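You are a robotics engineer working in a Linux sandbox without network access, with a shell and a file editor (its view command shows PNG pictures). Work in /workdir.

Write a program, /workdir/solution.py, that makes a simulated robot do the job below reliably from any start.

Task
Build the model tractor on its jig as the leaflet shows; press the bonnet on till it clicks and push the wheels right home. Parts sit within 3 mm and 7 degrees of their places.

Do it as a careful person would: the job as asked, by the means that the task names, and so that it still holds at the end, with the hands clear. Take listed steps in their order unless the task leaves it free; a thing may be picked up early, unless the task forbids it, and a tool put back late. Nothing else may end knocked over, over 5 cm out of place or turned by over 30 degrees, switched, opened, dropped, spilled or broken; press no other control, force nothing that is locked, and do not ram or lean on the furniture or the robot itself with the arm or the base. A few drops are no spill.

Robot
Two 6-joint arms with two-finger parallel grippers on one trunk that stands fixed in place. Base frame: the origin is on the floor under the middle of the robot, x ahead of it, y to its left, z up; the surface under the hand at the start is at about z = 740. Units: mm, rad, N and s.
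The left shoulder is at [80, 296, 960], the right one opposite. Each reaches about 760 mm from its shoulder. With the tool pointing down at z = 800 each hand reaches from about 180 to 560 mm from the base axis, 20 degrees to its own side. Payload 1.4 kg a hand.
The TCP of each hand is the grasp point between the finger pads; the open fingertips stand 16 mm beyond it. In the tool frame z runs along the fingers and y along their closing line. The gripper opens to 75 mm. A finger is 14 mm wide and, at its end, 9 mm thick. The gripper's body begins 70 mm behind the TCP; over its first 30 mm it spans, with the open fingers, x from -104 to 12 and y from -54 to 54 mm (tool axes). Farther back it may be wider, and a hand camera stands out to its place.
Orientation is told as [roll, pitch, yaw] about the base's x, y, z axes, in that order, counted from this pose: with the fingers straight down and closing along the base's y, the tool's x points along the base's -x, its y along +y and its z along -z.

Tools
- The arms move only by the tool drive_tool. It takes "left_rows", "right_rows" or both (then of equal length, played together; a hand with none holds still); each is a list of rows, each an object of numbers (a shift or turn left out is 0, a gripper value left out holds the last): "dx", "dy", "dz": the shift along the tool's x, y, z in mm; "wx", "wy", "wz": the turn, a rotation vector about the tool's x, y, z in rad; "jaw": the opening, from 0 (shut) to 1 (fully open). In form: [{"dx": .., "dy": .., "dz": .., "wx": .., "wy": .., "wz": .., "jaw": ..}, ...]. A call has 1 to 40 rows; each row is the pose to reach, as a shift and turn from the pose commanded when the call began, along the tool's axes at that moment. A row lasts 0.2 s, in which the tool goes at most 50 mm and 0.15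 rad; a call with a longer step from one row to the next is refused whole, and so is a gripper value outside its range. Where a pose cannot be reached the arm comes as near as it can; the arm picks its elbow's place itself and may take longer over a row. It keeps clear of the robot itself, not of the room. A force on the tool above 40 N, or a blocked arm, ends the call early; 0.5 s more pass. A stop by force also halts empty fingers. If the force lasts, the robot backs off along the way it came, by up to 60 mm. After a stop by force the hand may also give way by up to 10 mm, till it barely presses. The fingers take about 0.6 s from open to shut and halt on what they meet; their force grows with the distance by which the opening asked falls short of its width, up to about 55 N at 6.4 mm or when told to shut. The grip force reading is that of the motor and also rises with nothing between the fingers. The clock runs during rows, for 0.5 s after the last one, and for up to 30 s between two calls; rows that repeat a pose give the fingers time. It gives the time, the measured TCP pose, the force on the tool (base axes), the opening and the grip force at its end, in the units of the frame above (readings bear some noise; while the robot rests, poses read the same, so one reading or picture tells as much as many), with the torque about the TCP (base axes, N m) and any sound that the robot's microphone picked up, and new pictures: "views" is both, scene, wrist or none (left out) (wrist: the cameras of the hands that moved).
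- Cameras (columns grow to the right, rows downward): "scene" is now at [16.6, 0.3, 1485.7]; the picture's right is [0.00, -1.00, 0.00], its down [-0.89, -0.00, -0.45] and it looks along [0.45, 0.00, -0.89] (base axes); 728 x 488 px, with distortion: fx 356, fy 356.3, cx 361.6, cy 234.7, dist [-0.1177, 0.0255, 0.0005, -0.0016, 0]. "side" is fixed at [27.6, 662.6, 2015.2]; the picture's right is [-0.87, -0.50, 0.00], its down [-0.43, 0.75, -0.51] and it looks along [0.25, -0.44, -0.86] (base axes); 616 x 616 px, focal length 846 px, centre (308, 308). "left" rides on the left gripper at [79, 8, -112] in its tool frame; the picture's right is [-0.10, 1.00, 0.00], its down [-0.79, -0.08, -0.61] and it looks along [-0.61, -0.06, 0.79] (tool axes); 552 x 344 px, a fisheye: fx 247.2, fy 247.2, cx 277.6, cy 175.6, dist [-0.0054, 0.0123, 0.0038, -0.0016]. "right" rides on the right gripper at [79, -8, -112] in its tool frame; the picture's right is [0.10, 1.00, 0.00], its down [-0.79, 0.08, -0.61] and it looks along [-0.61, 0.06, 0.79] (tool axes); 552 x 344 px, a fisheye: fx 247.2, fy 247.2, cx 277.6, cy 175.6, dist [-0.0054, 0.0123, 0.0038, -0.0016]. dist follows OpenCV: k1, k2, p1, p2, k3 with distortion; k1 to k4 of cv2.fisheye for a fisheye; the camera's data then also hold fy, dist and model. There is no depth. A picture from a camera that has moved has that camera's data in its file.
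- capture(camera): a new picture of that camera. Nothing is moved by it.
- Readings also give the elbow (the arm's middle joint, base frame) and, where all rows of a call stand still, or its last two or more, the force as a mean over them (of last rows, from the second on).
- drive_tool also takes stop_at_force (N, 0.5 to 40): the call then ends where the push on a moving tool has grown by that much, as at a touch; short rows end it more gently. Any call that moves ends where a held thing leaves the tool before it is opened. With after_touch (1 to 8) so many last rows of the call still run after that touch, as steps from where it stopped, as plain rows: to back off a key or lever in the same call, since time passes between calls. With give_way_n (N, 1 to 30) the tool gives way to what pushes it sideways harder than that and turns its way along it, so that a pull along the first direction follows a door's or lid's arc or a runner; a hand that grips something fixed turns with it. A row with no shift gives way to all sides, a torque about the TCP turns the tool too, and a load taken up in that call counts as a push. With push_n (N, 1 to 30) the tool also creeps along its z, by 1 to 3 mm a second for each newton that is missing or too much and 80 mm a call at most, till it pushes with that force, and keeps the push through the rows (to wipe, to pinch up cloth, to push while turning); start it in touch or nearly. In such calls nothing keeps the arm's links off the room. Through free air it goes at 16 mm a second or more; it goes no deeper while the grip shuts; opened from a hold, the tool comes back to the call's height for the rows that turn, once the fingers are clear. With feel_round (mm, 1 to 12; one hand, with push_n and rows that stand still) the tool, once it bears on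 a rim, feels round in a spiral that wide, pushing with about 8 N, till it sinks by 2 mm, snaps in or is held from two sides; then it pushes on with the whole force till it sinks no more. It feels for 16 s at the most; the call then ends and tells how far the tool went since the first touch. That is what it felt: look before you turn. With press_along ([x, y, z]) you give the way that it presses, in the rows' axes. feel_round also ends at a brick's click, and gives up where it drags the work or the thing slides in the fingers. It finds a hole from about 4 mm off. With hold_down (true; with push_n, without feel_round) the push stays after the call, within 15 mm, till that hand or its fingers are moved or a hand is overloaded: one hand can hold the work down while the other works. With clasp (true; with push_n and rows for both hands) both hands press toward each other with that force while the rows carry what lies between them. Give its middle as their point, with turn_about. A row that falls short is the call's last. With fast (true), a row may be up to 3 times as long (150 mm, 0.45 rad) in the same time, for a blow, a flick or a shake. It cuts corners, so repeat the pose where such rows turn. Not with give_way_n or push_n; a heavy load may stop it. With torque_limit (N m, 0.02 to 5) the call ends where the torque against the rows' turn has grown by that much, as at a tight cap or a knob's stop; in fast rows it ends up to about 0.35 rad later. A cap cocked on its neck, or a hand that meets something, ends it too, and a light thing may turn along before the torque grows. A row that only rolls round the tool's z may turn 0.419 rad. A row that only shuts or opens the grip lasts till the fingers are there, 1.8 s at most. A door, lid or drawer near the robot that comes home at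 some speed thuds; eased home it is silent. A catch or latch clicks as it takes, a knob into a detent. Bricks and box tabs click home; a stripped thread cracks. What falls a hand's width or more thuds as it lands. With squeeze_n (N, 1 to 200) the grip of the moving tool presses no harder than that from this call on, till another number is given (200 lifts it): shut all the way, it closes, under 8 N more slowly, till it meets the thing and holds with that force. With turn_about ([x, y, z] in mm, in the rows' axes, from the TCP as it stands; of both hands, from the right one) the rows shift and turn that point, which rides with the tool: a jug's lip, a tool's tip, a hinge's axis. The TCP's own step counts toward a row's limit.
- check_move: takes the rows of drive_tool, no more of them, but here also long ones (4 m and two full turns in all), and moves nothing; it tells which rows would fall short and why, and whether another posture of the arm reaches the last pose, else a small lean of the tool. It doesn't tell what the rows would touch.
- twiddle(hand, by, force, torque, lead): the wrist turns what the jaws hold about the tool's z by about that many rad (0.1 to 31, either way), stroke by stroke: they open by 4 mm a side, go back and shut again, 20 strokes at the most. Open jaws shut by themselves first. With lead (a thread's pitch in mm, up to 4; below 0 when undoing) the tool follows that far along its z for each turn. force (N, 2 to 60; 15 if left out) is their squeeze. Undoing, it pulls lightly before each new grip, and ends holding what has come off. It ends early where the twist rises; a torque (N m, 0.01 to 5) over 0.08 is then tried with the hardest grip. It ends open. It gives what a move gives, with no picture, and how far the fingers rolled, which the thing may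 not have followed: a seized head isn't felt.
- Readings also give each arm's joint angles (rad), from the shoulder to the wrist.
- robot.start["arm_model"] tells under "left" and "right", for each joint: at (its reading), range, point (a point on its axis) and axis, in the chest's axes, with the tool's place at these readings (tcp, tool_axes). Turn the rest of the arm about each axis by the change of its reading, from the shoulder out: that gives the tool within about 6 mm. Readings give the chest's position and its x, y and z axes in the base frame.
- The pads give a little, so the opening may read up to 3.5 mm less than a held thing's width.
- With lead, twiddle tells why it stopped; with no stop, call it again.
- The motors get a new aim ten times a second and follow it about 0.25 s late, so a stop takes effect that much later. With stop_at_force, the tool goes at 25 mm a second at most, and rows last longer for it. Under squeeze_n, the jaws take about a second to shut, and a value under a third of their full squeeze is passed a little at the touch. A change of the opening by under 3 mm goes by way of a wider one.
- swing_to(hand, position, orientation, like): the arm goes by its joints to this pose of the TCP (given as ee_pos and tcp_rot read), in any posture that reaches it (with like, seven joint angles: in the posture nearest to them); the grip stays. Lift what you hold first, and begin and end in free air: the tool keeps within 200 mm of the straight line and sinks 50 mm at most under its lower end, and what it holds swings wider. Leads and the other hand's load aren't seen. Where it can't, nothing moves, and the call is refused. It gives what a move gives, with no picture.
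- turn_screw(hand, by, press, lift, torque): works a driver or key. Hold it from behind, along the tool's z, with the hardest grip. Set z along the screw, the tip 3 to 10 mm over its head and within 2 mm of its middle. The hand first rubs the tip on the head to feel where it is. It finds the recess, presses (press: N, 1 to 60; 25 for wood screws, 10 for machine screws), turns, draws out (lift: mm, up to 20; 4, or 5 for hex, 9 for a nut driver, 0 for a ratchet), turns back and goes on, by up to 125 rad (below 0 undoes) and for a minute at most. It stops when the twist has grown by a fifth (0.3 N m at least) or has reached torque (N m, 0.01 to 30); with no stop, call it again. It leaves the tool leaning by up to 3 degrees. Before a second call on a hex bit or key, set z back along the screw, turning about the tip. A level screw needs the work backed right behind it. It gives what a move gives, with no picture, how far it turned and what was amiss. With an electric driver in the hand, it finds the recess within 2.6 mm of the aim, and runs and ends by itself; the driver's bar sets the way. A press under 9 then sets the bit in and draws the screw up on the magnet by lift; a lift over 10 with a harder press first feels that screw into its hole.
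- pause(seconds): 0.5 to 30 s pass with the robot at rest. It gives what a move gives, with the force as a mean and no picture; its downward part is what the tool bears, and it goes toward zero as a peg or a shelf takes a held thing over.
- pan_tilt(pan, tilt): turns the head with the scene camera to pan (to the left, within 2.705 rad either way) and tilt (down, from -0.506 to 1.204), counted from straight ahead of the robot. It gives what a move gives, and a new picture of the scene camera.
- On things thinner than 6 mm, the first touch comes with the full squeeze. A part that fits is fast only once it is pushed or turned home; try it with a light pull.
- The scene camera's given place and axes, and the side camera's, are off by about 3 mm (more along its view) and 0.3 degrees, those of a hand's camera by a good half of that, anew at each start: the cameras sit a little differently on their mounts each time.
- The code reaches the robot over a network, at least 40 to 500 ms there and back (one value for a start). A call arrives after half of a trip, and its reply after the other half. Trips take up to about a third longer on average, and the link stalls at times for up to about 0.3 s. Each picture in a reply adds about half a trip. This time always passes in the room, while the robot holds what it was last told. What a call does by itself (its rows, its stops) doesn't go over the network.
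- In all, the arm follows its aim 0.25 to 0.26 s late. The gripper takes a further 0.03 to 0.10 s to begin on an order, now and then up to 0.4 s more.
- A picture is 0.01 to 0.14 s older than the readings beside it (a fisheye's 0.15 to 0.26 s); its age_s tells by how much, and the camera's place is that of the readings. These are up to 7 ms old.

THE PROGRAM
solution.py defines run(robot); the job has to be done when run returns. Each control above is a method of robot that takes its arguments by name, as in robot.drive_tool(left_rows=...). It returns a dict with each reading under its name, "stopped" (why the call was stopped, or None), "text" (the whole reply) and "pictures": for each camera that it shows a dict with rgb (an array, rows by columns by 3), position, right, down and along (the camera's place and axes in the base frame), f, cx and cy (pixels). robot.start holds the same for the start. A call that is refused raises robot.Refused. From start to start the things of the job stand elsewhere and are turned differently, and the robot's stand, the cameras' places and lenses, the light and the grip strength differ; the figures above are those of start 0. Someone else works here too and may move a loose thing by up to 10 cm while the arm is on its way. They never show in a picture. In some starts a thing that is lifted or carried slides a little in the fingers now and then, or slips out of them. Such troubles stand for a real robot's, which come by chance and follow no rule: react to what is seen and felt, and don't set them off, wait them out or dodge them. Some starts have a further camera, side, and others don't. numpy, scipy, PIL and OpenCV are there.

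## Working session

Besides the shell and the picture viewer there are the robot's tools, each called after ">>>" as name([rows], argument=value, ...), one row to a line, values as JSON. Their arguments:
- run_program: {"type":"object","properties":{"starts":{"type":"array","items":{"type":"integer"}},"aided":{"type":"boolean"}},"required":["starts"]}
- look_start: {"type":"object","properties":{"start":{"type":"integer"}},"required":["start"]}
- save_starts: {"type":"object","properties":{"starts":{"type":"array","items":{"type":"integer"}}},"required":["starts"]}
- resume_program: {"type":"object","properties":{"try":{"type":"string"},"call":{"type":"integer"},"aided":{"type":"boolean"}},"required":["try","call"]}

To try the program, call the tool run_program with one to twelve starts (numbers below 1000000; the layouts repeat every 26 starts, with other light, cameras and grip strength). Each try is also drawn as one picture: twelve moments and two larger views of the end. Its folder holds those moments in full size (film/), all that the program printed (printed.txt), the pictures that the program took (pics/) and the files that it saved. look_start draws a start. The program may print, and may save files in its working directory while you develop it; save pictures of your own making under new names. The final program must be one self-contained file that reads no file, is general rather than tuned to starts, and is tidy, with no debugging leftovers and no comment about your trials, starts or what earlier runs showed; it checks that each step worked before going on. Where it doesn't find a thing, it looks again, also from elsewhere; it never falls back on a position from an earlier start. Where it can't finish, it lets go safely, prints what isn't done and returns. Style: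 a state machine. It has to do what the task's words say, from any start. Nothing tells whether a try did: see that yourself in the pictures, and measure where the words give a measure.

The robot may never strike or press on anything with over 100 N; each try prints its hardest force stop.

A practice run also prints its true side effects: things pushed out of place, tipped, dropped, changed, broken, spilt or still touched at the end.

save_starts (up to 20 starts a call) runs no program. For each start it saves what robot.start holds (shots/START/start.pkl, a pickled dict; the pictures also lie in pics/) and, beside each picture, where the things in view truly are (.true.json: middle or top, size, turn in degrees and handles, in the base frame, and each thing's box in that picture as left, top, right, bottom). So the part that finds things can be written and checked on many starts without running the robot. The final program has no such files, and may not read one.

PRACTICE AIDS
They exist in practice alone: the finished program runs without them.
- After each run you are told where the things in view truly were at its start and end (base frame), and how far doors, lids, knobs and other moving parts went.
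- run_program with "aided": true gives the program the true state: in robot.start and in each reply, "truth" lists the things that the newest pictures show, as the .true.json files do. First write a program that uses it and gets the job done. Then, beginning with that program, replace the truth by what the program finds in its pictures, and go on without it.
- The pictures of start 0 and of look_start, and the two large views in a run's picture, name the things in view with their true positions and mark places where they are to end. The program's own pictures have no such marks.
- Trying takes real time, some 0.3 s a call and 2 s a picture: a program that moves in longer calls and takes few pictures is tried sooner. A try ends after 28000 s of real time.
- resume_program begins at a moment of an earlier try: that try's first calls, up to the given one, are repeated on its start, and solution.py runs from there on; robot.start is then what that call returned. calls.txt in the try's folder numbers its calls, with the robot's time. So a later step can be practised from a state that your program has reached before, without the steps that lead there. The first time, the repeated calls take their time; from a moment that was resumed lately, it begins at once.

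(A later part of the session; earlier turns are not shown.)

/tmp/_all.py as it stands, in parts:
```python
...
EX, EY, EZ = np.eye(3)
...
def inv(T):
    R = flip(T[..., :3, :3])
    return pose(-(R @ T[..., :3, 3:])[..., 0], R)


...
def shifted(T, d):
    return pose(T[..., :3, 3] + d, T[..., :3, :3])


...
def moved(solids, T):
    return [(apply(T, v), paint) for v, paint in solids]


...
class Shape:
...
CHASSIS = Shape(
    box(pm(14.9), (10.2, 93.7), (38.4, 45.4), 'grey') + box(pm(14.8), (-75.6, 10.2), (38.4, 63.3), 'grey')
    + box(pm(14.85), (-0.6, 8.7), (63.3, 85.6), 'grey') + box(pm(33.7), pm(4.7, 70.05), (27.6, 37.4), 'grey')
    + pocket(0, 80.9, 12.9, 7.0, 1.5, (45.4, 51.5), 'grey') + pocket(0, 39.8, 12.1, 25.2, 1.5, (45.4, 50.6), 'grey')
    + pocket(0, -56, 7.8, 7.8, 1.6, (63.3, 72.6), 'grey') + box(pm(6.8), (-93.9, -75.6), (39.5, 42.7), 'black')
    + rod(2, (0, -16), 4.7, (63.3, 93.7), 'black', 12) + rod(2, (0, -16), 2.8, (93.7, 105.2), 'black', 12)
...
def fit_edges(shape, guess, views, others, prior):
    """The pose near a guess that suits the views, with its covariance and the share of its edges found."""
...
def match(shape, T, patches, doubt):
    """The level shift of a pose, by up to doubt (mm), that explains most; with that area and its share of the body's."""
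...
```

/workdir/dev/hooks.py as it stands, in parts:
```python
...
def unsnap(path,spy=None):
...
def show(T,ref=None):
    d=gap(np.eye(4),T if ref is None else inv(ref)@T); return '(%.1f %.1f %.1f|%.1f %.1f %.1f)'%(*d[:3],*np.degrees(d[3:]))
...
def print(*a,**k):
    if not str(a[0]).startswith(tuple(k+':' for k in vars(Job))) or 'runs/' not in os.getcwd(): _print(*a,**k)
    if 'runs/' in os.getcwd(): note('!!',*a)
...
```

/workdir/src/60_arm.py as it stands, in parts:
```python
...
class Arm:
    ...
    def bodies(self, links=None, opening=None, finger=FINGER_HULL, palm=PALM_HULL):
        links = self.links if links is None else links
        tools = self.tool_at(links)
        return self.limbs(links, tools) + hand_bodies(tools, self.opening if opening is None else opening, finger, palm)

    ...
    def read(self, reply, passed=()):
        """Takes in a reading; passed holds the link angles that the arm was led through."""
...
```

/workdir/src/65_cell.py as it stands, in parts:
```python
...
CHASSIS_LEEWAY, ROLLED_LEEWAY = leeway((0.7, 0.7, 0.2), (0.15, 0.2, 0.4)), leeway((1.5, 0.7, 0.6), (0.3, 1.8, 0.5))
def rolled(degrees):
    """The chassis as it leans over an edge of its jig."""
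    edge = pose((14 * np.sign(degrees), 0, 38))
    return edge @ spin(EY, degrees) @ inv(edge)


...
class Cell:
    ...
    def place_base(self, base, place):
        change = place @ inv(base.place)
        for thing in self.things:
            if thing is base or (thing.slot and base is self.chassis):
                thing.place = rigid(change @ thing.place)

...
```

```bash
cd /workdir; cat > dev/a7.py <<'E'
exec(open('/workdir/dev/world.py').read())
import time
def cases():
    for d in sorted(glob.glob('/workdir/runs/03[234]_start*')):
        L=open(d+'/log.txt').read().split('\n')
        for i,l in enumerate(L):
            m=re.match(r'\[(\d+)\] (recover|push_home|release|enter|tick_off)',l)
            if m and any('leaning' in x for x in L[max(i-3,0):i]) and not any(x.startswith('[') for x in L[i-2:i]):
                yield d,int(m[1]),m[2],[x for x in L[i-3:i] if 'leaning' in x][-1]
def hooked(a): return shifted(rolled(a),-EX*np.sign(a)*2.5*(abs(a)>10))
C=list(cases()); print(len(C))
for d,n,st,line in C[int(sys.argv[1])::int(sys.argv[2])]:
    job=unsnap(f'{d}/snap_{n:04d}_{st}.pkl')[0]; c=job.cell; views=c.views[-len(job.fitting.eyes):]
    fitted=[t for t in c.things if t.slot]
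    t0=time.process_time()
    S=Shape(CHASSIS.solids+[s for t in fitted for s in moved(t.shape.solids,inv(c.chassis.place)@t.place)],2.5); S.edges; t1=time.process_time()
    others=c.bodies(c.chassis,*fitted)
    F=[fit_edges(S,hooked(a),views,others,ROLLED_LEEWAY if a else CHASSIS_LEEWAY) for a in (0,-17,-12.5,-8,-4,4,8,12.5,17)]
    f=max(F,key=lambda f:f.share); t2=time.process_time()
    c.place_base(c.chassis,f.pose); g=fit_edges(CHASSIS,f.pose,views,c.bodies(c.chassis),CHASSIS_LEEWAY)
    print(d[-9:].split('start')[-1],n,job.todo[0].name[:5],line[10:60],'| up %.2f best %.2f'%(F[0].share,f.share),show(f.pose),'alone %.2f'%g.share,'t %.1f %.1f'%(t1-t0,t2-t1),flush=True)
E
(OMP_NUM_THREADS=1 timeout 560 python3 dev/a7.py 0 4 > /tmp/e.txt 2>&1 &  OMP_NUM_THREADS=1 timeout 560 python3 dev/a7.py 1 4 > /tmp/x.txt 2>&1; wait); cat /tmp/e.txt /tmp/x.txt | cut -c1-170
```

```text
401
10 76 radia 0.28 0.32 (-10.2 -0.1 6.0|-0.3 15.4 0.2) | up 0.28 best 0.34 (-13.0 0.1 6.7|-0.2 17.2 0.2) alone 0.34 t 0.1 1.0
18 74 radia 0.37 0.37 (-0.4 0.1 -0.1|-0.3 0.7 -0.4) | up 0.37 best 0.37 (-13.2 1.0 6.2|-0.5 18.2 0.2) alone 0.38 t 0.1 0.7
18 572 mudgu 0.52 0.54 (1.6 0.6 0.5|0.4 -0.2 -0.0) | up 0.57 best 0.59 (1.7 0.7 0.4|0.4 -0.4 0.1) alone 0.55 t 0.5 2.0
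19 395 mudgu 0.50 0.64 (-3.1 0.3 1.3|0.0 4.6 -0.4) | up 0.46 best 0.62 (-3.3 0.5 1.3|0.1 4.9 -0.4) alone 0.66 t 0.3 1.7
19 501 mudgu 0.53 0.56 (1.2 -0.7 0.7|0.3 -0.5 0.1) | up 0.52 best 0.53 (1.7 -0.7 0.5|0.1 -0.5 -0.2) alone 0.55 t 0.4 2.7
23 180 bonne 0.37 0.62 (-0.9 -0.1 4.1|-0.2 0.7 -0.3) | up 0.37 best 0.63 (-1.2 0.0 4.1|-0.0 1.1 -0.4) alone 0.63 t 0.1 1.2
23 628 mudgu 0.54 0.54 (0.1 0.5 0.3|0.1 0.0 0.2) | up 0.54 best 0.54 (0.9 0.3 0.5|0.1 -0.6 0.2) alone 0.54 t 0.5 2.9
24 70 radia 0.40 0.44 (-0.6 0.7 2.0|-0.6 0.6 -0.1) | up 0.40 best 0.44 (3.4 0.2 2.3|-0.4 -2.9 0.8) alone 0.45 t 0.1 0.6
24 531 mudgu 0.54 0.57 (1.9 0.2 0.8|0.1 -2.3 0.2) | up 0.59 best 0.59 (0.3 0.2 0.1|0.1 -0.0 0.2) alone 0.58 t 0.4 2.0
24 594 front 0.48 0.48 (0.9 0.5 0.5|0.3 -0.5 0.8) | up 0.50 best 0.50 (0.9 1.0 0.7|0.2 -0.8 0.9) alone 0.46 t 0.4 1.9
24 741 rear  0.54 0.53 (-0.6 0.1 0.5|0.1 0.9 0.3) | up 0.51 best 0.51 (0.4 -0.1 0.1|0.0 0.1 0.2) alone 0.53 t 0.6 1.8
25 191 bonne 0.14 0.18 (-13.5 0.5 5.5|-0.1 11.7 -0.1) | up 0.14 best 0.19 (-12.5 1.0 4.7|-0.1 10.1 -0.1) alone 0.19 t 0.1 1.5
3 247 engin 0.24 0.61 (9.3 -0.3 3.9|0.0 -11.8 -0.4) | up 0.30 best 0.63 (9.6 -0.4 4.1|-0.1 -12.1 -0.4) alone 0.61 t 0.1 0.8
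3 293 bonne 0.25 0.50 (9.8 -0.8 4.7|-0.2 -12.2 -0.1) | up 0.25 best 0.53 (9.7 -0.6 4.6|-0.1 -12.3 0.1) alone 0.51 t 0.1 0.9
3 383 seat 0.26 0.64 (10.5 0.1 4.8|-0.1 -12.7 -0.9) | up 0.25 best 0.63 (10.8 0.2 5.0|-0.0 -12.9 -1.1) alone 0.65 t 0.2 1.5
3 453 steer 0.28 0.51 (10.7 0.1 4.7|-0.1 -12.8 -0.6) | up 0.21 best 0.50 (10.6 -0.0 4.9|-0.2 -12.7 -0.6) alone 0.51 t 0.3 1.9
3 539 mudgu 0.26 0.48 (10.0 0.1 4.3|0.1 -12.1 -0.4) | up 0.27 best 0.50 (10.0 0.1 4.1|-0.0 -12.2 -0.4) alone 0.49 t 0.4 3.0
3 622 mudgu 0.42 0.51 (2.2 0.1 0.7|0.2 -3.7 -0.0) | up 0.35 best 0.53 (4.0 0.0 2.2|0.3 -5.9 0.1) alone 0.56 t 0.5 2.6
3 712 front 0.49 0.49 (0.7 -0.3 0.4|-0.0 -0.3 0.5) | up 0.51 best 0.52 (0.8 -0.1 0.4|0.1 -0.1 0.7) alone 0.48 t 0.5 3.8
3 777 front 0.09 0.13 (6.8 -0.0 5.1|0.1 -17.1 0.1) | up 0.08 best 0.11 (10.0 -0.1 3.9|0.0 -12.1 0.1) alone 0.10 t 0.6 3.3
3 840 front 0.04 0.05 (-2.7 -0.2 1.1|0.1 3.0 0.0) | up 0.03 best 0.03 (-5.8 -0.1 2.5|0.0 7.1 -0.0) alone 0.05 t 0.5 4.0
3 978 rear  0.05 0.09 (-4.6 -0.0 2.6|0.0 10.3 0.1) | up 0.03 best 0.05 (12.2 0.0 5.7|0.0 -18.6 -0.1) alone 0.07 t 0.4 2.5
3 1056 rear  0.06 0.11 (-10.0 1.0 4.3|0.0 12.3 0.1) | up 0.07 best 0.08 (2.8 0.0 0.9|-0.0 -3.6 0.0) alone 0.05 t 0.4 2.1
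6 200 bonne 0.37 0.66 (-7.7 0.5 3.8|-0.0 10.7 -0.0) | up 0.36 best 0.65 (-8.5 0.6 4.3|0.1 11.4 -0.1) alone 0.66 t 0.1 1.1
6 374 seat 0.27 0.60 (-7.9 -0.4 3.7|-0.1 11.4 0.2) | up 0.25 best 0.57 (-8.3 -0.2 4.2|0.2 11.8 0.3) alone 0.60 t 0.2 1.5
6 626 front 0.55 0.55 (0.6 0.4 0.5|0.1 -0.5 0.5) | up 0.49 best 0.50 (0.2 0.5 0.9|0.4 -0.1 0.6) alone 0.55 t 0.5 3.1
6 680 front 0.53 0.53 (0.3 0.4 0.3|0.2 0.1 -0.1) | up 0.54 best 0.55 (0.1 0.9 0.5|0.5 0.5 -0.1) alone 0.53 t 0.4 3.7
6 777 rear  0.51 0.49 (1.4 0.1 0.2|0.2 -1.2 0.5) | up 0.59 best 0.59 (0.4 0.4 -0.1|0.1 0.1 0.4) alone 0.52 t 0.8 4.4
11 183 bonne 0.41 0.65 (-11.1 -0.2 4.8|-0.1 13.0 1.0) | up 0.41 best 0.66 (-11.2 -0.2 4.6|-0.1 13.0 1.0) alone 0.65 t 0.2 1.5
11 293 seat 0.40 0.69 (-9.9 -0.2 3.4|-0.1 11.9 0.7) | up 0.32 best 0.66 (-10.7 -0.2 4.1|-0.0 12.7 0.5) alone 0.69 t 0.2 1.7
11 339 steer 0.38 0.63 (-9.2 -0.4 4.2|0.0 11.9 0.0) | up 0.29 best 0.62 (-9.1 -0.3 4.2|0.0 12.0 -0.2) alone 0.63 t 0.3 2.3
11 408 mudgu 0.43 0.70 (-9.1 -0.1 4.1|-0.0 11.8 -0.0) | up 0.28 best 0.65 (-8.8 0.1 3.8|-0.1 11.9 -0.5) alone 0.70 t 0.5 2.6
11 479 mudgu 0.29 0.57 (-9.6 -0.4 4.4|0.1 12.4 0.1) | up 0.24 best 0.57 (-8.8 -0.4 4.4|0.2 11.6 -0.1) alone 0.57 t 0.4 2.4
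11 530 front 0.55 0.56 (-0.8 0.3 0.4|0.1 0.5 -0.1) | up 0.54 best 0.56 (0.9 0.2 0.6|0.3 -0.8 -0.4) alone 0.54 t 0.4 2.4
11 587 front 0.47 0.47 (-0.4 0.0 0.5|-0.0 -0.1 0.1) | up 0.48 best 0.50 (0.1 0.3 0.6|0.1 -0.3 0.1) alone 0.48 t 0.5 2.5
11 639 rear  0.55 0.54 (0.7 -0.0 0.5|0.1 -0.3 -0.5) | up 0.58 best 0.59 (1.7 0.1 0.6|0.1 -1.2 -0.4) alone 0.54 t 0.4 2.8
12 85 radia 0.34 0.37 (-4.9 -0.1 2.9|0.1 6.4 -0.0) | up 0.34 best 0.37 (-4.6 -0.1 2.6|0.1 6.1 0.1) alone 0.37 t 0.0 0.7
12 749 rear  0.54 0.54 (0.4 0.7 -0.6|0.0 0.9 0.8) | up 0.54 best 0.55 (1.1 0.8 -0.7|0.0 0.5 0.5) alone 0.54 t 0.9 2.9
13 75 radia 0.37 0.37 (-0.9 0.5 0.7|-0.1 0.5 -1.0) | up 0.37 best 0.37 (-0.9 0.5 0.7|-0.1 0.5 -1.0) alone 0.37 t 0.0 0.5
13 271 bonne 0.53 0.54 (0.1 -0.1 0.1|0.2 0.1 -0.5) | up 0.56 best 0.56 (0.2 -0.0 0.0|0.1 -0.0 -0.5) alone 0.54 t 0.1 1.0
13 502 steer 0.52 0.53 (0.1 0.7 0.4|0.1 0.2 0.4) | up 0.52 best 0.52 (0.4 0.6 -0.0|-0.1 -0.0 0.4) alone 0.53 t 0.3 2.4
13 573 mudgu 0.37 0.57 (-3.5 -0.1 1.6|0.0 5.2 -0.0) | up 0.33 best 0.52 (-3.7 -0.1 1.6|0.0 5.0 0.2) alone 0.56 t 0.3 2.4
13 674 mudgu 0.42 0.49 (2.5 -0.3 1.3|0.3 -3.6 0.2) | up 0.39 best 0.48 (2.7 -0.0 0.9|0.1 -3.6 0.1) alone 0.50 t 0.5 3.2
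13 822 front 0.46 0.47 (1.2 -0.4 0.4|0.3 -0.7 0.0) | up 0.44 best 0.45 (1.3 -0.0 0.7|0.3 -0.6 0.1) alone 0.47 t 0.5 2.7
13 872 front 0.51 0.52 (1.3 -0.1 1.0|-0.0 -1.6 0.5) | up 0.55 best 0.55 (0.0 -0.2 0.0|0.0 -0.1 0.7) alone 0.53 t 0.5 2.6
13 920 rear  0.53 0.53 (0.5 0.6 0.1|0.1 -0.2 -0.9) | up 0.55 best 0.55 (0.6 0.6 0.1|0.0 -0.3 -0.7) alone 0.52 t 0.5 1.6
13 968 rear  0.47 0.48 (-0.8 0.7 0.0|0.1 0.3 -0.1) | up 0.50 best 0.50 (-0.3 0.5 -0.0|0.0 -0.1 -0.1) alone 0.48 t 0.6 3.0
13 1009 rear  0.44 0.44 (-1.6 0.5 0.8|-0.0 1.8 0.6) | up 0.52 best 0.52 (0.9 0.6 -0.2|-0.1 -0.4 0.5) alone 0.45 t 0.7 2.3
25 104 radia 0.37 0.49 (-0.2 -0.0 2.1|-1.3 0.9 -0.1) | up 0.37 best 0.49 (-0.2 -0.0 2.1|-1.3 0.9 -0.1) alone 0.52 t 0.1 1.1
25 613 mudgu 0.42 0.51 (2.9 0.4 1.5|0.1 -4.0 -0.0) | up 0.42 best 0.54 (3.5 0.5 1.7|0.1 -4.4 -0.1) alone 0.52 t 0.4 2.9
25 690 front 0.50 0.51 (0.4 0.4 0.0|0.2 -0.3 0.5) | up 0.52 best 0.52 (-0.1 0.2 0.1|0.1 -0.1 0.5) alone 0.50 t 0.5 2.8
25 831 rear  0.50 0.52 (-0.6 -0.3 1.0|0.3 0.0 -0.3) | up 0.48 best 0.51 (-0.8 -0.2 1.4|0.6 -0.2 -0.4) alone 0.52 t 0.6 3.6
4 340 steer 0.53 0.54 (-0.6 0.9 0.0|0.1 0.1 -0.2) | up 0.52 best 0.52 (0.6 0.7 0.5|0.1 -1.2 -0.3) alone 0.55 t 0.3 1.7
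4 415 mudgu 0.54 0.54 (0.7 0.9 -0.3|0.1 -0.7 -0.1) | up 0.53 best 0.54 (1.0 0.9 -0.3|-0.2 -0.9 -0.0) alone 0.54 t 0.5 3.0
4 613 front 0.53 0.54 (-0.4 0.1 0.4|0.2 0.4 -0.4) | up 0.46 best 0.49 (1.8 0.2 1.2|0.0 -1.8 0.1) alone 0.52 t 0.5 2.8
4 659 rear  0.52 0.53 (-0.0 0.0 0.6|-0.0 0.5 -0.4) | up 0.55 best 0.55 (0.9 0.1 0.4|-0.0 -0.5 -0.4) alone 0.53 t 0.6 3.4
4 699 rear  0.50 0.49 (0.6 -0.3 0.6|-0.0 -1.2 -0.2) | up 0.50 best 0.50 (-0.5 -0.1 0.2|-0.0 -0.1 -0.3) alone 0.50 t 0.8 4.6
5 478 mudgu 0.46 0.56 (2.5 -0.1 1.2|0.2 -3.6 -0.2) | up 0.44 best 0.57 (2.6 0.0 1.1|0.1 -3.7 -0.3) alone 0.58 t 0.6 3.4
7 188 bonne 0.38 0.39 (2.4 -0.7 0.7|-0.2 -2.0 0.2) | up 0.37 best 0.38 (-0.7 0.1 1.0|-0.3 0.1 -0.8) alone 0.37 t 0.1 1.0
7 538 mudgu 0.53 0.53 (0.5 -0.2 1.1|0.1 -1.2 -0.2) | up 0.49 best 0.50 (-0.3 -0.1 0.6|0.1 -0.4 -0.3) alone 0.53 t 0.5 2.9
7 645 front 0.53 0.54 (1.7 0.4 0.9|-0.2 -1.9 -0.2) | up 0.53 best 0.54 (1.3 0.2 0.6|-0.1 -1.0 -0.2) alone 0.54 t 0.5 3.6
7 745 rear  0.55 0.55 (0.0 0.3 0.2|-0.1 0.7 0.1) | up 0.53 best 0.53 (-0.1 0.6 -0.1|-0.0 0.9 0.1) alone 0.56 t 0.8 2.8
9 432 mudgu 0.36 0.59 (-5.0 0.6 2.2|-0.1 7.5 0.2) | up 0.25 best 0.57 (-5.4 0.5 2.3|-0.1 7.7 0.3) alone 0.61 t 0.2 2.0
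9 585 front 0.51 0.52 (2.4 -0.1 0.4|0.2 -2.7 0.6) | up 0.54 best 0.54 (0.1 -0.3 0.8|-0.3 -0.5 0.1) alone 0.51 t 0.4 2.4
9 635 front 0.54 0.54 (2.3 0.3 1.0|0.1 -2.7 -0.1) | up 0.56 best 0.56 (0.2 -0.2 0.0|0.1 0.0 -0.4) alone 0.54 t 0.3 1.9
104 74 radia 0.48 0.47 (-0.5 -0.4 -0.4|-0.4 0.0 -0.1) | up 0.48 best 0.48 (0.0 -0.2 -0.3|-0.2 -0.1 0.2) alone 0.48 t 0.1 0.5
104 484 mudgu 0.51 0.57 (1.2 0.3 1.4|0.7 -2.2 -0.3) | up 0.51 best 0.57 (1.7 -0.2 0.9|0.2 -2.4 -0.5) alone 0.55 t 0.3 2.8
105 74 radia 0.40 0.39 (3.5 -1.4 1.0|-0.1 -3.6 0.4) | up 0.40 best 0.40 (0.3 0.5 -0.2|-0.1 0.1 0.2) alone 0.41 t 0.1 0.9
106 191 bonne 0.49 0.63 (-2.2 -0.3 1.6|-0.5 2.9 -0.6) | up 0.50 best 0.63 (-2.2 -0.3 1.7|-0.4 2.9 -0.6) alone 0.63 t 0.1 1.1
106 507 mudgu 0.45 0.45 (-1.1 0.3 0.4|0.1 0.3 -0.2) | up 0.50 best 0.50 (-0.8 0.2 0.0|-0.0 -0.1 -0.2) alone 0.47 t 0.3 1.4
106 701 mudgu 0.54 0.55 (0.4 0.6 0.2|0.0 0.6 0.3) | up 0.54 best 0.55 (-0.8 0.5 0.3|-0.0 1.7 0.2) alone 0.55 t 0.5 2.8
106 747 front 0.52 0.51 (1.2 -0.1 0.7|-0.2 -1.4 0.4) | up 0.47 best 0.47 (0.1 0.0 0.1|0.0 0.0 0.4) alone 0.52 t 0.4 2.5
106 789 front 0.47 0.46 (2.1 0.7 0.9|-0.1 -3.0 -0.1) | up 0.48 best 0.49 (1.3 -0.0 0.6|-0.1 -1.0 -0.2) alone 0.46 t 0.3 2.4
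106 829 rear  0.50 0.52 (-0.8 -0.0 0.9|0.0 0.9 -0.1) | up 0.49 best 0.49 (-0.2 -0.0 1.0|-0.0 0.3 -0.0) alone 0.52 t 0.4 2.5
106 876 rear  0.46 0.48 (0.7 -0.4 1.3|-0.1 -0.6 0.1) | up 0.46 best 0.47 (-0.4 -0.1 1.3|0.0 0.3 0.4) alone 0.48 t 0.5 3.2
119 617 front 0.54 0.54 (-0.1 0.1 0.5|0.1 -0.2 -0.4) | up 0.55 best 0.55 (0.6 -0.5 0.1|0.1 0.0 -0.1) alone 0.54 t 0.3 2.4
119 707 rear  0.52 0.52 (0.1 -0.5 0.9|0.1 -0.8 0.0) | up 0.56 best 0.56 (-0.5 0.1 0.2|0.1 0.2 -0.2) alone 0.55 t 0.8 3.6
120 185 bonne 0.35 0.60 (-5.4 -0.1 2.2|0.1 7.4 -0.3) | up 0.35 best 0.60 (-6.3 0.1 2.6|0.3 8.0 -0.4) alone 0.61 t 0.2 1.5
120 540 mudgu 0.21 0.27 (-12.0 0.1 4.8|-0.1 14.4 0.5) | up 0.13 best 0.31 (-14.5 0.4 6.3|-0.2 19.2 -0.1) alone 0.34 t 0.4 3.1
120 656 mudgu 0.15 0.23 (-11.3 0.6 4.8|-0.1 15.9 0.1) | up 0.15 best 0.26 (-12.6 0.1 5.9|-0.1 17.0 -0.1) alone 0.27 t 0.3 1.4
120 799 mudgu 0.21 0.32 (-12.0 0.1 5.3|-0.2 13.8 0.7) | up 0.21 best 0.45 (-15.8 -0.1 7.2|-0.4 19.4 0.9) alone 0.51 t 0.4 2.0
120 931 mudgu 0.17 0.36 (-8.1 0.1 5.5|-0.0 13.7 0.3) | up 0.14 best 0.53 (-17.2 -0.6 7.4|-0.5 20.4 1.7) alone 0.55 t 0.3 2.8
120 1119 mudgu 0.38 0.45 (-1.8 -0.6 1.0|0.3 1.3 0.6) | up 0.40 best 0.47 (-1.6 -0.2 0.8|0.3 1.2 0.3) alone 0.44 t 0.4 3.4
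120 1196 front 0.54 0.55 (0.1 -0.2 0.9|0.1 0.1 0.2) | up 0.46 best 0.47 (-0.3 -0.5 0.7|0.1 0.5 0.1) alone 0.58 t 0.5 1.9
401
10 101 radia 0.42 0.44 (0.6 0.5 0.3|-0.5 -0.5 0.5) | up 0.42 best 0.44 (0.6 0.5 0.3|-0.5 -0.5 0.5) alone 0.44 t 0.1 0.4
18 481 mudgu 0.49 0.67 (-3.5 -0.1 1.5|0.1 4.3 -0.2) | up 0.47 best 0.65 (-3.5 -0.1 1.5|0.0 4.3 -0.2) alone 0.68 t 0.4 2.0
18 728 rear  0.55 0.59 (-1.2 0.1 0.8|-0.0 2.2 -0.1) | up 0.50 best 0.65 (-2.3 -0.2 1.4|0.0 3.3 0.2) alone 0.63 t 0.5 3.0
19 479 mudgu 0.55 0.56 (0.0 -0.3 0.6|0.2 -0.5 -0.3) | up 0.55 best 0.55 (0.5 -0.5 0.5|0.1 -0.6 -0.5) alone 0.55 t 0.5 3.0
19 616 front 0.52 0.53 (1.9 -0.1 0.5|-0.1 -2.1 -0.0) | up 0.57 best 0.57 (0.2 -0.3 -0.0|0.1 -0.1 -0.3) alone 0.52 t 0.4 3.1
23 184 bonne 0.55 0.63 (-2.0 0.3 1.6|-0.6 2.2 -0.0) | up 0.56 best 0.63 (-2.2 0.3 1.6|-0.5 2.6 -0.2) alone 0.63 t 0.1 1.4
23 632 mudgu 0.40 0.50 (3.7 0.5 1.5|0.1 -4.8 0.2) | up 0.40 best 0.53 (3.4 0.4 1.4|0.1 -4.4 0.3) alone 0.52 t 0.5 3.0
24 360 steer 0.54 0.54 (-0.3 0.8 0.3|0.1 -0.2 -0.1) | up 0.52 best 0.53 (-0.7 0.9 0.7|0.2 0.5 -0.2) alone 0.55 t 0.2 1.6
24 535 mudgu 0.46 0.54 (2.8 0.2 1.4|0.2 -4.3 -0.1) | up 0.44 best 0.57 (2.9 0.3 1.5|0.3 -4.3 -0.0) alone 0.55 t 0.5 3.2
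24 600 front 0.51 0.51 (0.8 0.4 0.6|0.1 -0.4 0.6) | up 0.56 best 0.56 (0.7 0.8 0.6|0.2 -0.5 0.6) alone 0.52 t 0.4 1.9
25 71 radia 0.41 0.54 (0.7 -0.2 2.3|-1.2 -0.0 -0.1) | up 0.41 best 0.54 (0.6 -0.2 2.3|-1.2 -0.0 -0.1) alone 0.56 t 0.1 0.9
3 74 radia 0.41 0.52 (2.9 0.8 1.8|-0.9 -1.5 0.8) | up 0.41 best 0.52 (2.9 0.8 1.8|-0.9 -1.5 0.8) alone 0.54 t 0.1 0.9
3 251 engin 0.26 0.60 (9.3 -0.2 3.8|0.1 -11.8 -0.3) | up 0.31 best 0.63 (9.6 -0.3 4.0|-0.1 -12.1 -0.3) alone 0.61 t 0.1 0.8
3 297 bonne 0.24 0.53 (10.0 -0.5 4.9|-0.3 -12.7 -0.2) | up 0.25 best 0.55 (10.9 -0.5 5.2|-0.4 -13.5 0.1) alone 0.53 t 0.1 0.8
3 387 seat 0.28 0.63 (10.2 0.4 4.6|0.0 -12.1 -0.6) | up 0.26 best 0.62 (10.6 0.4 4.8|0.1 -12.2 -0.9) alone 0.64 t 0.2 1.0
3 457 steer 0.29 0.49 (10.7 0.0 4.4|-0.0 -12.3 -0.6) | up 0.23 best 0.49 (10.6 -0.3 4.7|-0.1 -12.3 -0.6) alone 0.48 t 0.2 1.3
3 551 mudgu 0.39 0.52 (-2.8 -0.3 1.2|0.2 3.9 -0.3) | up 0.35 best 0.51 (-2.6 -0.4 1.3|0.3 3.9 -0.4) alone 0.55 t 0.3 2.1
3 648 front 0.54 0.55 (0.2 -0.0 0.3|0.1 -0.1 0.2) | up 0.52 best 0.52 (-0.2 -0.1 0.5|0.1 0.1 0.6) alone 0.55 t 0.5 2.6
3 724 front 0.09 0.13 (-8.9 -0.0 4.8|0.0 15.8 -0.1) | up 0.10 best 0.15 (-3.7 0.1 2.6|-0.0 10.1 0.0) alone 0.12 t 0.5 3.9
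3 789 front 0.08 0.10 (1.1 0.1 0.8|-0.1 -6.7 0.2) | up 0.07 best 0.08 (5.4 0.0 2.2|-0.0 -9.6 -0.0) alone 0.09 t 0.5 2.4
3 942 rear  0.04 0.07 (-7.3 -0.1 4.8|0.0 16.3 0.2) | up 0.05 best 0.05 (-10.4 -0.3 3.8|0.1 13.5 -0.1) alone 0.05 t 0.6 3.9
3 990 rear  0.05 0.07 (2.3 -0.4 1.0|0.0 -3.8 -0.1) | up 0.04 best 0.05 (-4.7 -0.1 2.3|0.0 9.0 -0.0) alone 0.07 t 0.4 3.4
3 1068 rear  0.05 0.07 (-9.3 0.0 4.7|-0.1 16.4 0.1) | up 0.04 best 0.05 (-11.6 -0.0 3.9|0.0 11.0 0.1) alone 0.06 t 0.6 3.5
6 208 bonne 0.36 0.62 (-3.5 0.1 4.8|-0.2 3.9 -0.2) | up 0.36 best 0.62 (-3.5 0.2 4.9|-0.1 3.9 -0.3) alone 0.64 t 0.1 1.3
6 378 seat 0.28 0.58 (-7.1 -0.3 3.0|-0.0 10.4 0.1) | up 0.24 best 0.55 (-7.9 -0.1 3.6|0.2 11.0 0.4) alone 0.58 t 0.2 1.7
6 630 front 0.52 0.52 (0.6 0.5 0.4|0.1 -0.4 0.6) | up 0.47 best 0.47 (-0.0 0.8 -0.0|0.0 -0.0 0.5) alone 0.52 t 0.5 2.9
6 759 rear  0.51 0.50 (0.7 0.3 0.1|0.1 -0.9 0.1) | up 0.54 best 0.54 (0.3 0.4 -0.2|0.1 -0.0 -0.1) alone 0.52 t 0.9 5.5
11 70 radia 0.54 0.63 (1.2 0.0 1.7|-1.2 -0.7 0.3) | up 0.54 best 0.63 (1.2 0.0 1.7|-1.2 -0.7 0.3) alone 0.65 t 0.1 1.0
11 199 bonne 0.36 0.66 (-10.6 0.1 4.6|-0.1 13.0 0.9) | up 0.35 best 0.67 (-10.5 0.2 4.5|-0.0 12.9 0.9) alone 0.66 t 0.1 1.3
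11 309 seat 0.36 0.65 (-8.6 -0.2 3.4|0.0 11.3 0.1) | up 0.28 best 0.63 (-9.4 -0.2 4.1|0.1 12.2 -0.1) alone 0.65 t 0.3 2.0
11 351 steer 0.38 0.63 (-9.4 -0.3 4.2|-0.0 11.9 -0.0) | up 0.31 best 0.63 (-9.2 -0.4 4.2|0.0 12.0 -0.2) alone 0.63 t 0.3 2.6
11 420 mudgu 0.39 0.69 (-9.3 -0.2 4.2|-0.1 11.7 0.0) | up 0.26 best 0.61 (-9.1 -0.1 4.0|-0.1 12.1 -0.4) alone 0.70 t 0.5 2.5
11 487 mudgu 0.27 0.56 (-9.2 -0.5 4.4|0.0 12.0 -0.0) | up 0.23 best 0.59 (-8.7 -0.4 4.4|0.1 11.5 -0.2) alone 0.56 t 0.6 3.7
11 538 front 0.53 0.54 (-0.4 0.5 0.2|0.0 0.2 0.1) | up 0.51 best 0.52 (0.8 0.3 0.6|0.2 -0.8 -0.1) alone 0.53 t 0.5 4.6
11 595 front 0.49 0.49 (0.8 0.1 0.9|0.1 -1.0 -0.1) | up 0.48 best 0.49 (0.3 0.4 0.5|0.3 0.1 -0.2) alone 0.48 t 0.5 2.6
11 643 rear  0.50 0.51 (1.5 0.2 1.0|0.1 -1.9 -0.3) | up 0.50 best 0.55 (3.0 0.3 1.5|0.1 -3.2 -0.1) alone 0.51 t 0.4 2.3
12 466 mudgu 0.52 0.56 (-1.5 1.6 1.0|0.6 0.7 0.5) | up 0.53 best 0.56 (-1.5 1.4 1.0|0.3 0.7 0.3) alone 0.56 t 0.4 2.4
12 781 rear  0.50 0.54 (-0.6 -0.9 1.3|-0.1 0.3 0.1) | up 0.47 best 0.49 (-0.9 -0.8 1.5|0.0 0.4 0.2) alone 0.54 t 0.7 4.3
13 205 engin 0.49 0.49 (0.3 0.1 0.5|-0.1 -0.1 -0.5) | up 0.50 best 0.50 (0.3 0.3 0.1|-0.1 -0.1 -0.3) alone 0.49 t 0.1 0.9
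13 279 bonne 0.48 0.49 (0.1 -0.1 0.2|0.1 -0.1 -0.7) | up 0.48 best 0.49 (0.1 -0.1 0.3|0.1 -0.1 -0.7) alone 0.49 t 0.1 0.8
13 514 steer 0.49 0.50 (1.6 0.1 1.2|0.1 -1.1 0.6) | up 0.48 best 0.49 (1.1 0.1 0.6|0.0 -0.3 0.4) alone 0.50 t 0.2 2.0
13 579 mudgu 0.50 0.50 (-0.1 -0.0 0.1|0.0 -0.2 -0.0) | up 0.50 best 0.50 (-0.4 0.0 -0.1|-0.1 -0.1 0.3) alone 0.55 t 0.3 2.0
13 680 mudgu 0.52 0.53 (-0.3 -0.3 0.4|0.2 0.3 0.5) | up 0.49 best 0.49 (0.4 -0.2 -0.1|0.0 0.1 0.0) alone 0.52 t 0.4 3.0
13 834 front 0.43 0.46 (0.1 -0.7 1.2|0.3 0.4 0.5) | up 0.43 best 0.43 (0.0 0.2 0.2|0.0 -0.1 0.6) alone 0.43 t 0.5 2.6
13 884 front 0.50 0.51 (0.3 0.1 0.6|0.0 -0.2 -0.4) | up 0.53 best 0.53 (0.3 0.0 0.0|-0.0 -0.1 -0.0) alone 0.49 t 0.4 3.3
13 932 rear  0.52 0.51 (1.1 0.6 0.4|-0.0 -0.7 -0.6) | up 0.53 best 0.53 (0.4 0.5 0.2|-0.1 -0.1 -0.4) alone 0.51 t 0.7 2.4
13 980 rear  0.50 0.51 (0.1 0.5 0.0|0.1 0.4 0.4) | up 0.51 best 0.52 (0.5 0.4 0.3|0.1 -0.1 0.4) alone 0.50 t 0.8 3.1
14 68 radia 0.31 0.31 (3.1 -0.5 1.0|-0.2 -3.7 0.0) | up 0.31 best 0.31 (3.1 -0.5 1.0|-0.2 -3.7 0.0) alone 0.31 t 0.1 0.8
25 333 seat 0.48 0.49 (-2.1 -0.4 -0.2|-0.0 2.9 0.1) | up 0.50 best 0.51 (3.2 -0.3 0.7|0.4 -2.9 0.1) alone 0.47 t 0.3 1.6
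25 619 mudgu 0.54 0.54 (0.7 0.3 0.4|0.1 -0.1 0.0) | up 0.56 best 0.56 (0.6 0.4 0.1|0.1 0.1 -0.0) alone 0.54 t 0.5 2.8
25 766 rear  0.47 0.47 (0.3 0.5 -0.0|0.1 -0.1 -0.3) | up 0.52 best 0.52 (0.8 0.8 -0.2|-0.0 0.0 -0.7) alone 0.47 t 0.7 2.6
25 847 rear  0.52 0.52 (0.1 0.1 0.7|0.0 0.1 0.1) | up 0.50 best 0.52 (0.2 0.1 1.1|0.3 -0.3 0.3) alone 0.52 t 0.9 4.4
4 350 steer 0.54 0.54 (-0.6 0.6 0.2|0.1 0.0 -0.2) | up 0.53 best 0.54 (0.9 0.2 0.5|-0.1 -1.5 -0.2) alone 0.56 t 0.2 1.5
4 559 front 0.36 0.37 (-1.3 0.2 1.4|0.1 2.3 -0.1) | up 0.51 best 0.53 (0.2 -0.2 0.4|0.0 -0.7 0.1) alone 0.58 t 0.6 3.4
4 617 front 0.50 0.50 (-0.6 0.0 0.5|0.1 0.5 -0.5) | up 0.44 best 0.46 (1.9 0.0 1.5|-0.1 -2.0 0.0) alone 0.49 t 0.6 3.1
4 663 rear  0.50 0.52 (1.4 -0.0 0.7|-0.2 -1.3 -0.4) | up 0.53 best 0.54 (1.1 0.1 0.6|-0.1 -1.0 -0.3) alone 0.51 t 0.7 3.1
4 703 rear  0.49 0.50 (1.5 -0.5 0.6|-0.1 -1.0 0.2) | up 0.49 best 0.49 (1.0 -0.3 0.5|-0.0 -0.5 0.4) alone 0.50 t 0.9 4.7
5 656 rear  0.54 0.55 (-0.6 0.1 0.4|-0.1 0.9 0.4) | up 0.54 best 0.54 (0.5 0.4 0.3|0.0 0.1 0.2) alone 0.55 t 0.9 3.9
7 395 steer 0.55 0.55 (0.0 -0.1 0.6|0.2 -0.1 0.0) | up 0.51 best 0.51 (0.6 -0.1 0.4|-0.0 -0.6 -0.1) alone 0.54 t 0.3 1.6
7 542 mudgu 0.52 0.52 (0.8 -0.1 1.0|0.2 -1.2 -0.4) | up 0.50 best 0.50 (1.1 -0.1 0.9|0.2 -1.5 -0.5) alone 0.52 t 0.5 3.0
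7 695 rear  0.55 0.54 (0.5 0.8 0.2|0.1 -0.8 -0.3) | up 0.57 best 0.57 (0.9 0.8 0.1|0.1 -1.1 -0.4) alone 0.56 t 0.7 2.8
7 751 rear  0.54 0.55 (1.0 -0.1 1.0|-0.2 -0.5 0.0) | up 0.53 best 0.53 (-0.3 0.4 0.6|0.1 0.7 0.1) alone 0.54 t 0.8 2.5
9 461 mudgu 0.51 0.62 (-2.1 0.4 1.1|0.2 3.6 0.2) | up 0.41 best 0.57 (-2.3 0.3 1.0|0.1 3.8 0.1) alone 0.63 t 0.2 2.6
9 591 front 0.54 0.55 (1.8 -0.2 0.2|0.1 -1.7 0.6) | up 0.57 best 0.57 (-0.4 -0.2 0.1|-0.1 -0.1 0.0) alone 0.55 t 0.5 2.1
9 719 rear  0.53 0.54 (-1.1 0.1 0.5|0.1 0.5 -0.0) | up 0.56 best 0.57 (-0.8 -0.0 0.3|0.1 0.3 -0.1) alone 0.54 t 0.6 5.5
104 170 bonne 0.55 0.65 (-2.7 -0.3 1.5|0.0 3.9 0.3) | up 0.63 best 0.64 (0.7 0.1 0.9|0.2 -1.3 0.0) alone 0.64 t 0.1 1.5
104 666 rear  0.51 0.50 (0.8 0.2 0.1|0.1 -1.5 -0.3) | up 0.56 best 0.56 (-0.5 0.7 -0.6|0.1 -0.0 -0.4) alone 0.51 t 0.8 4.0
106 81 radia 0.42 0.46 (2.6 0.3 1.4|-0.5 -2.0 0.1) | up 0.42 best 0.46 (2.7 0.3 1.4|-0.5 -2.0 0.1) alone 0.47 t 0.1 0.5
106 485 mudgu 0.54 0.54 (-0.4 -0.0 0.1|0.2 -0.3 -0.0) | up 0.52 best 0.53 (0.3 0.0 0.1|0.2 -1.0 -0.3) alone 0.53 t 0.2 1.3
106 593 mudgu 0.53 0.53 (-0.5 -0.1 0.2|-0.0 0.2 -0.2) | up 0.53 best 0.53 (0.0 0.3 -0.1|0.0 0.0 -0.3) alone 0.53 t 0.4 2.5
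106 707 mudgu 0.55 0.54 (0.4 0.4 -0.0|-0.0 0.1 0.3) | up 0.57 best 0.57 (0.5 0.6 -0.0|0.0 0.1 0.3) alone 0.56 t 0.4 2.6
106 753 front 0.49 0.52 (1.7 0.1 0.8|0.1 -1.7 0.6) | up 0.45 best 0.45 (0.6 0.1 0.3|0.0 -0.1 0.4) alone 0.50 t 0.5 3.1
106 795 front 0.51 0.50 (1.1 0.4 0.9|-0.0 -1.6 -0.0) | up 0.53 best 0.53 (0.1 0.3 0.1|0.0 0.1 -0.4) alone 0.51 t 0.5 4.0
106 835 rear  0.49 0.48 (-1.2 0.0 0.9|0.1 1.1 -0.1) | up 0.49 best 0.50 (-0.8 -0.1 1.1|0.1 0.7 -0.0) alone 0.49 t 0.7 2.8
106 882 rear  0.46 0.48 (0.8 -0.4 1.2|0.0 -0.6 0.3) | up 0.43 best 0.45 (-0.4 -0.3 1.4|0.1 0.3 0.4) alone 0.48 t 0.6 2.6
119 663 rear  0.54 0.54 (-1.1 -0.2 0.4|0.0 0.9 -0.2) | up 0.56 best 0.56 (-0.5 0.0 0.3|0.2 0.3 -0.2) alone 0.54 t 0.6 2.2
119 711 rear  0.52 0.53 (1.7 -0.6 0.5|0.1 -1.1 0.1) | up 0.54 best 0.54 (0.4 -0.2 -0.1|0.1 0.2 0.3) alone 0.56 t 0.8 3.0
120 491 mudgu 0.21 0.30 (-12.3 -0.1 4.2|0.1 16.0 0.5) | up 0.12 best 0.29 (-14.3 0.5 6.5|-0.1 19.9 0.1) alone 0.32 t 0.4 2.8
120 595 mudgu 0.23 0.27 (-13.2 0.6 5.3|-0.0 14.7 -0.1) | up 0.17 best 0.34 (-11.6 0.6 5.9|-0.1 17.8 0.3) alone 0.37 t 2.0 2.3
120 707 mudgu 0.26 0.45 (-15.3 -0.6 5.2|-0.7 18.7 1.3) | up 0.18 best 0.49 (-16.9 0.0 6.9|-0.5 20.4 1.2) alone 0.55 t 0.4 2.4
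120 843 mudgu 0.15 0.37 (-10.4 0.0 6.1|-0.4 15.3 -0.1) | up 0.15 best 0.50 (-15.6 -0.2 7.5|-0.5 19.6 0.9) alone 0.52 t 0.4 2.4
120 951 mudgu 0.23 0.56 (-8.3 -0.2 3.7|0.2 11.6 0.2) | up 0.18 best 0.54 (-8.4 -0.3 3.6|0.2 11.9 -0.4) alone 0.54 t 0.4 2.9
120 1131 mudgu 0.35 0.45 (4.0 -0.4 2.3|0.4 -5.2 0.1) | up 0.31 best 0.47 (4.4 -0.5 1.9|0.3 -5.8 0.1) alone 0.44 t 0.4 2.8
120 1208 front 0.55 0.56 (0.4 -0.1 1.1|0.2 -0.3 0.4) | up 0.44 best 0.44 (0.2 -0.6 0.2|0.0 -0.0 0.6) alone 0.55 t 0.4 1.3
120 1295 front 0.54 0.54 (1.2 0.2 1.1|-0.1 -1.6 -0.2) | up 0.54 best 0.54 (0.1 -0.2 0.4|0.3 0.0 -0.5) alone 0.54 t 0.6 2.7
120 1375 rear  0.53 0.53 (-0.9 0.1 0.7|0.1 -0.2 -0.1) | up 0.53 best 0.53 (-0.6 -0.1 0.1|-0.0 -0.2 -0.1) alone 0.55 t 0.8 3.5
121 478 mudgu 0.50 0.62 (-3.0 0.8 1.1|0.0 4.1 -0.2) | up 0.43 best 0.55 (-2.4 1.0 0.8|0.2 3.6 -0.2) alone 0.61 t 0.5 3.4
121 625 front 0.48 0.49 (-0.0 0.1 0.5|0.1 0.1 0.3) | up 0.49 best 0.50 (0.7 0.5 0.7|0.5 -0.9 0.5) alone 0.47 t 0.5 3.1
121 667 front 0.54 0.55 (0.7 0.1 0.8|-0.2 -1.1 -0.3) | up 0.56 best 0.57 (-0.1 0.4 0.7|0.3 -0.1 -0.3) alone 0.54 t 0.5 4.9
121 737 rear  0.53 0.53 (-0.6 -0.1 0.2|0.1 -0.0 -0.1) | up 0.56 best 0.56 (-0.3 0.2 -0.1|0.0 -0.0 -0.3) alone 0.54 t 0.9 6.4
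122 179 bonne 0.35 0.67 (-5.1 -0.5 3.1|0.0 7.2 -0.0) | up 0.32 best 0.68 (-5.0 -0.5 3.1|0.1 7.3 -0.2) alone 0.67 t 0.2 0.8
124 510 mudgu 0.45 0.56 (3.5 0.4 1.5|0.0 -5.2 -0.4) | up 0.61 best 0.61 (0.0 0.5 0.1|-0.0 -0.0 -0.5) alone 0.58 t 0.6 4.0
124 602 front 0.46 0.47 (-0.2 -0.2 0.5|0.3 0.4 -0.1) | up 0.47 best 0.49 (-0.4 -0.1 0.4|0.4 0.9 -0.0) alone 0.46 t 0.5 3.1
124 698 rear  0.53 0.54 (2.1 0.3 0.6|0.0 -1.5 0.0) | up 0.59 best 0.59 (0.5 0.3 0.0|-0.1 0.0 0.2) alone 0.59 t 0.9 2.1
125 555 front 0.51 0.51 (-0.3 -0.3 0.7|0.1 0.7 -0.2) | up 0.52 best 0.53 (0.9 -0.5 0.6|-0.1 -0.4 0.1) alone 0.51 t 0.5 3.4
126 106 engin 0.53 0.54 (0.4 0.1 1.0|0.1 -0.7 -0.3) | up 0.55 best 0.56 (-0.5 -0.1 0.9|-0.1 0.1 -0.3) alone 0.54 t 0.1 1.3
126 352 steer 0.54 0.55 (-0.0 -0.4 0.6|0.2 -0.5 -0.2) | up 0.53 best 0.53 (-0.1 -0.3 0.5|0.1 -0.2 -0.4) alone 0.54 t 0.3 2.8
126 415 mudgu 0.50 0.50 (0.2 0.2 -0.1|0.2 -0.6 -0.0) | up 0.51 best 0.51 (0.7 0.2 -0.4|0.1 -0.7 -0.1) alone 0.50 t 0.5 3.0
126 570 front 0.55 0.54 (0.2 -0.4 0.0|-0.1 -0.7 -0.2) | up 0.54 best 0.54 (-0.5 -0.4 -0.2|0.1 -0.1 -0.4) alone 0.55 t 0.6 4.0
126 660 rear  0.46 0.49 (-1.7 0.1 1.6|-0.1 0.3 0.0) | up 0.52 best 0.54 (-1.8 0.0 1.3|0.0 0.4 -0.2) alone 0.49 t 1.0 6.6
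```

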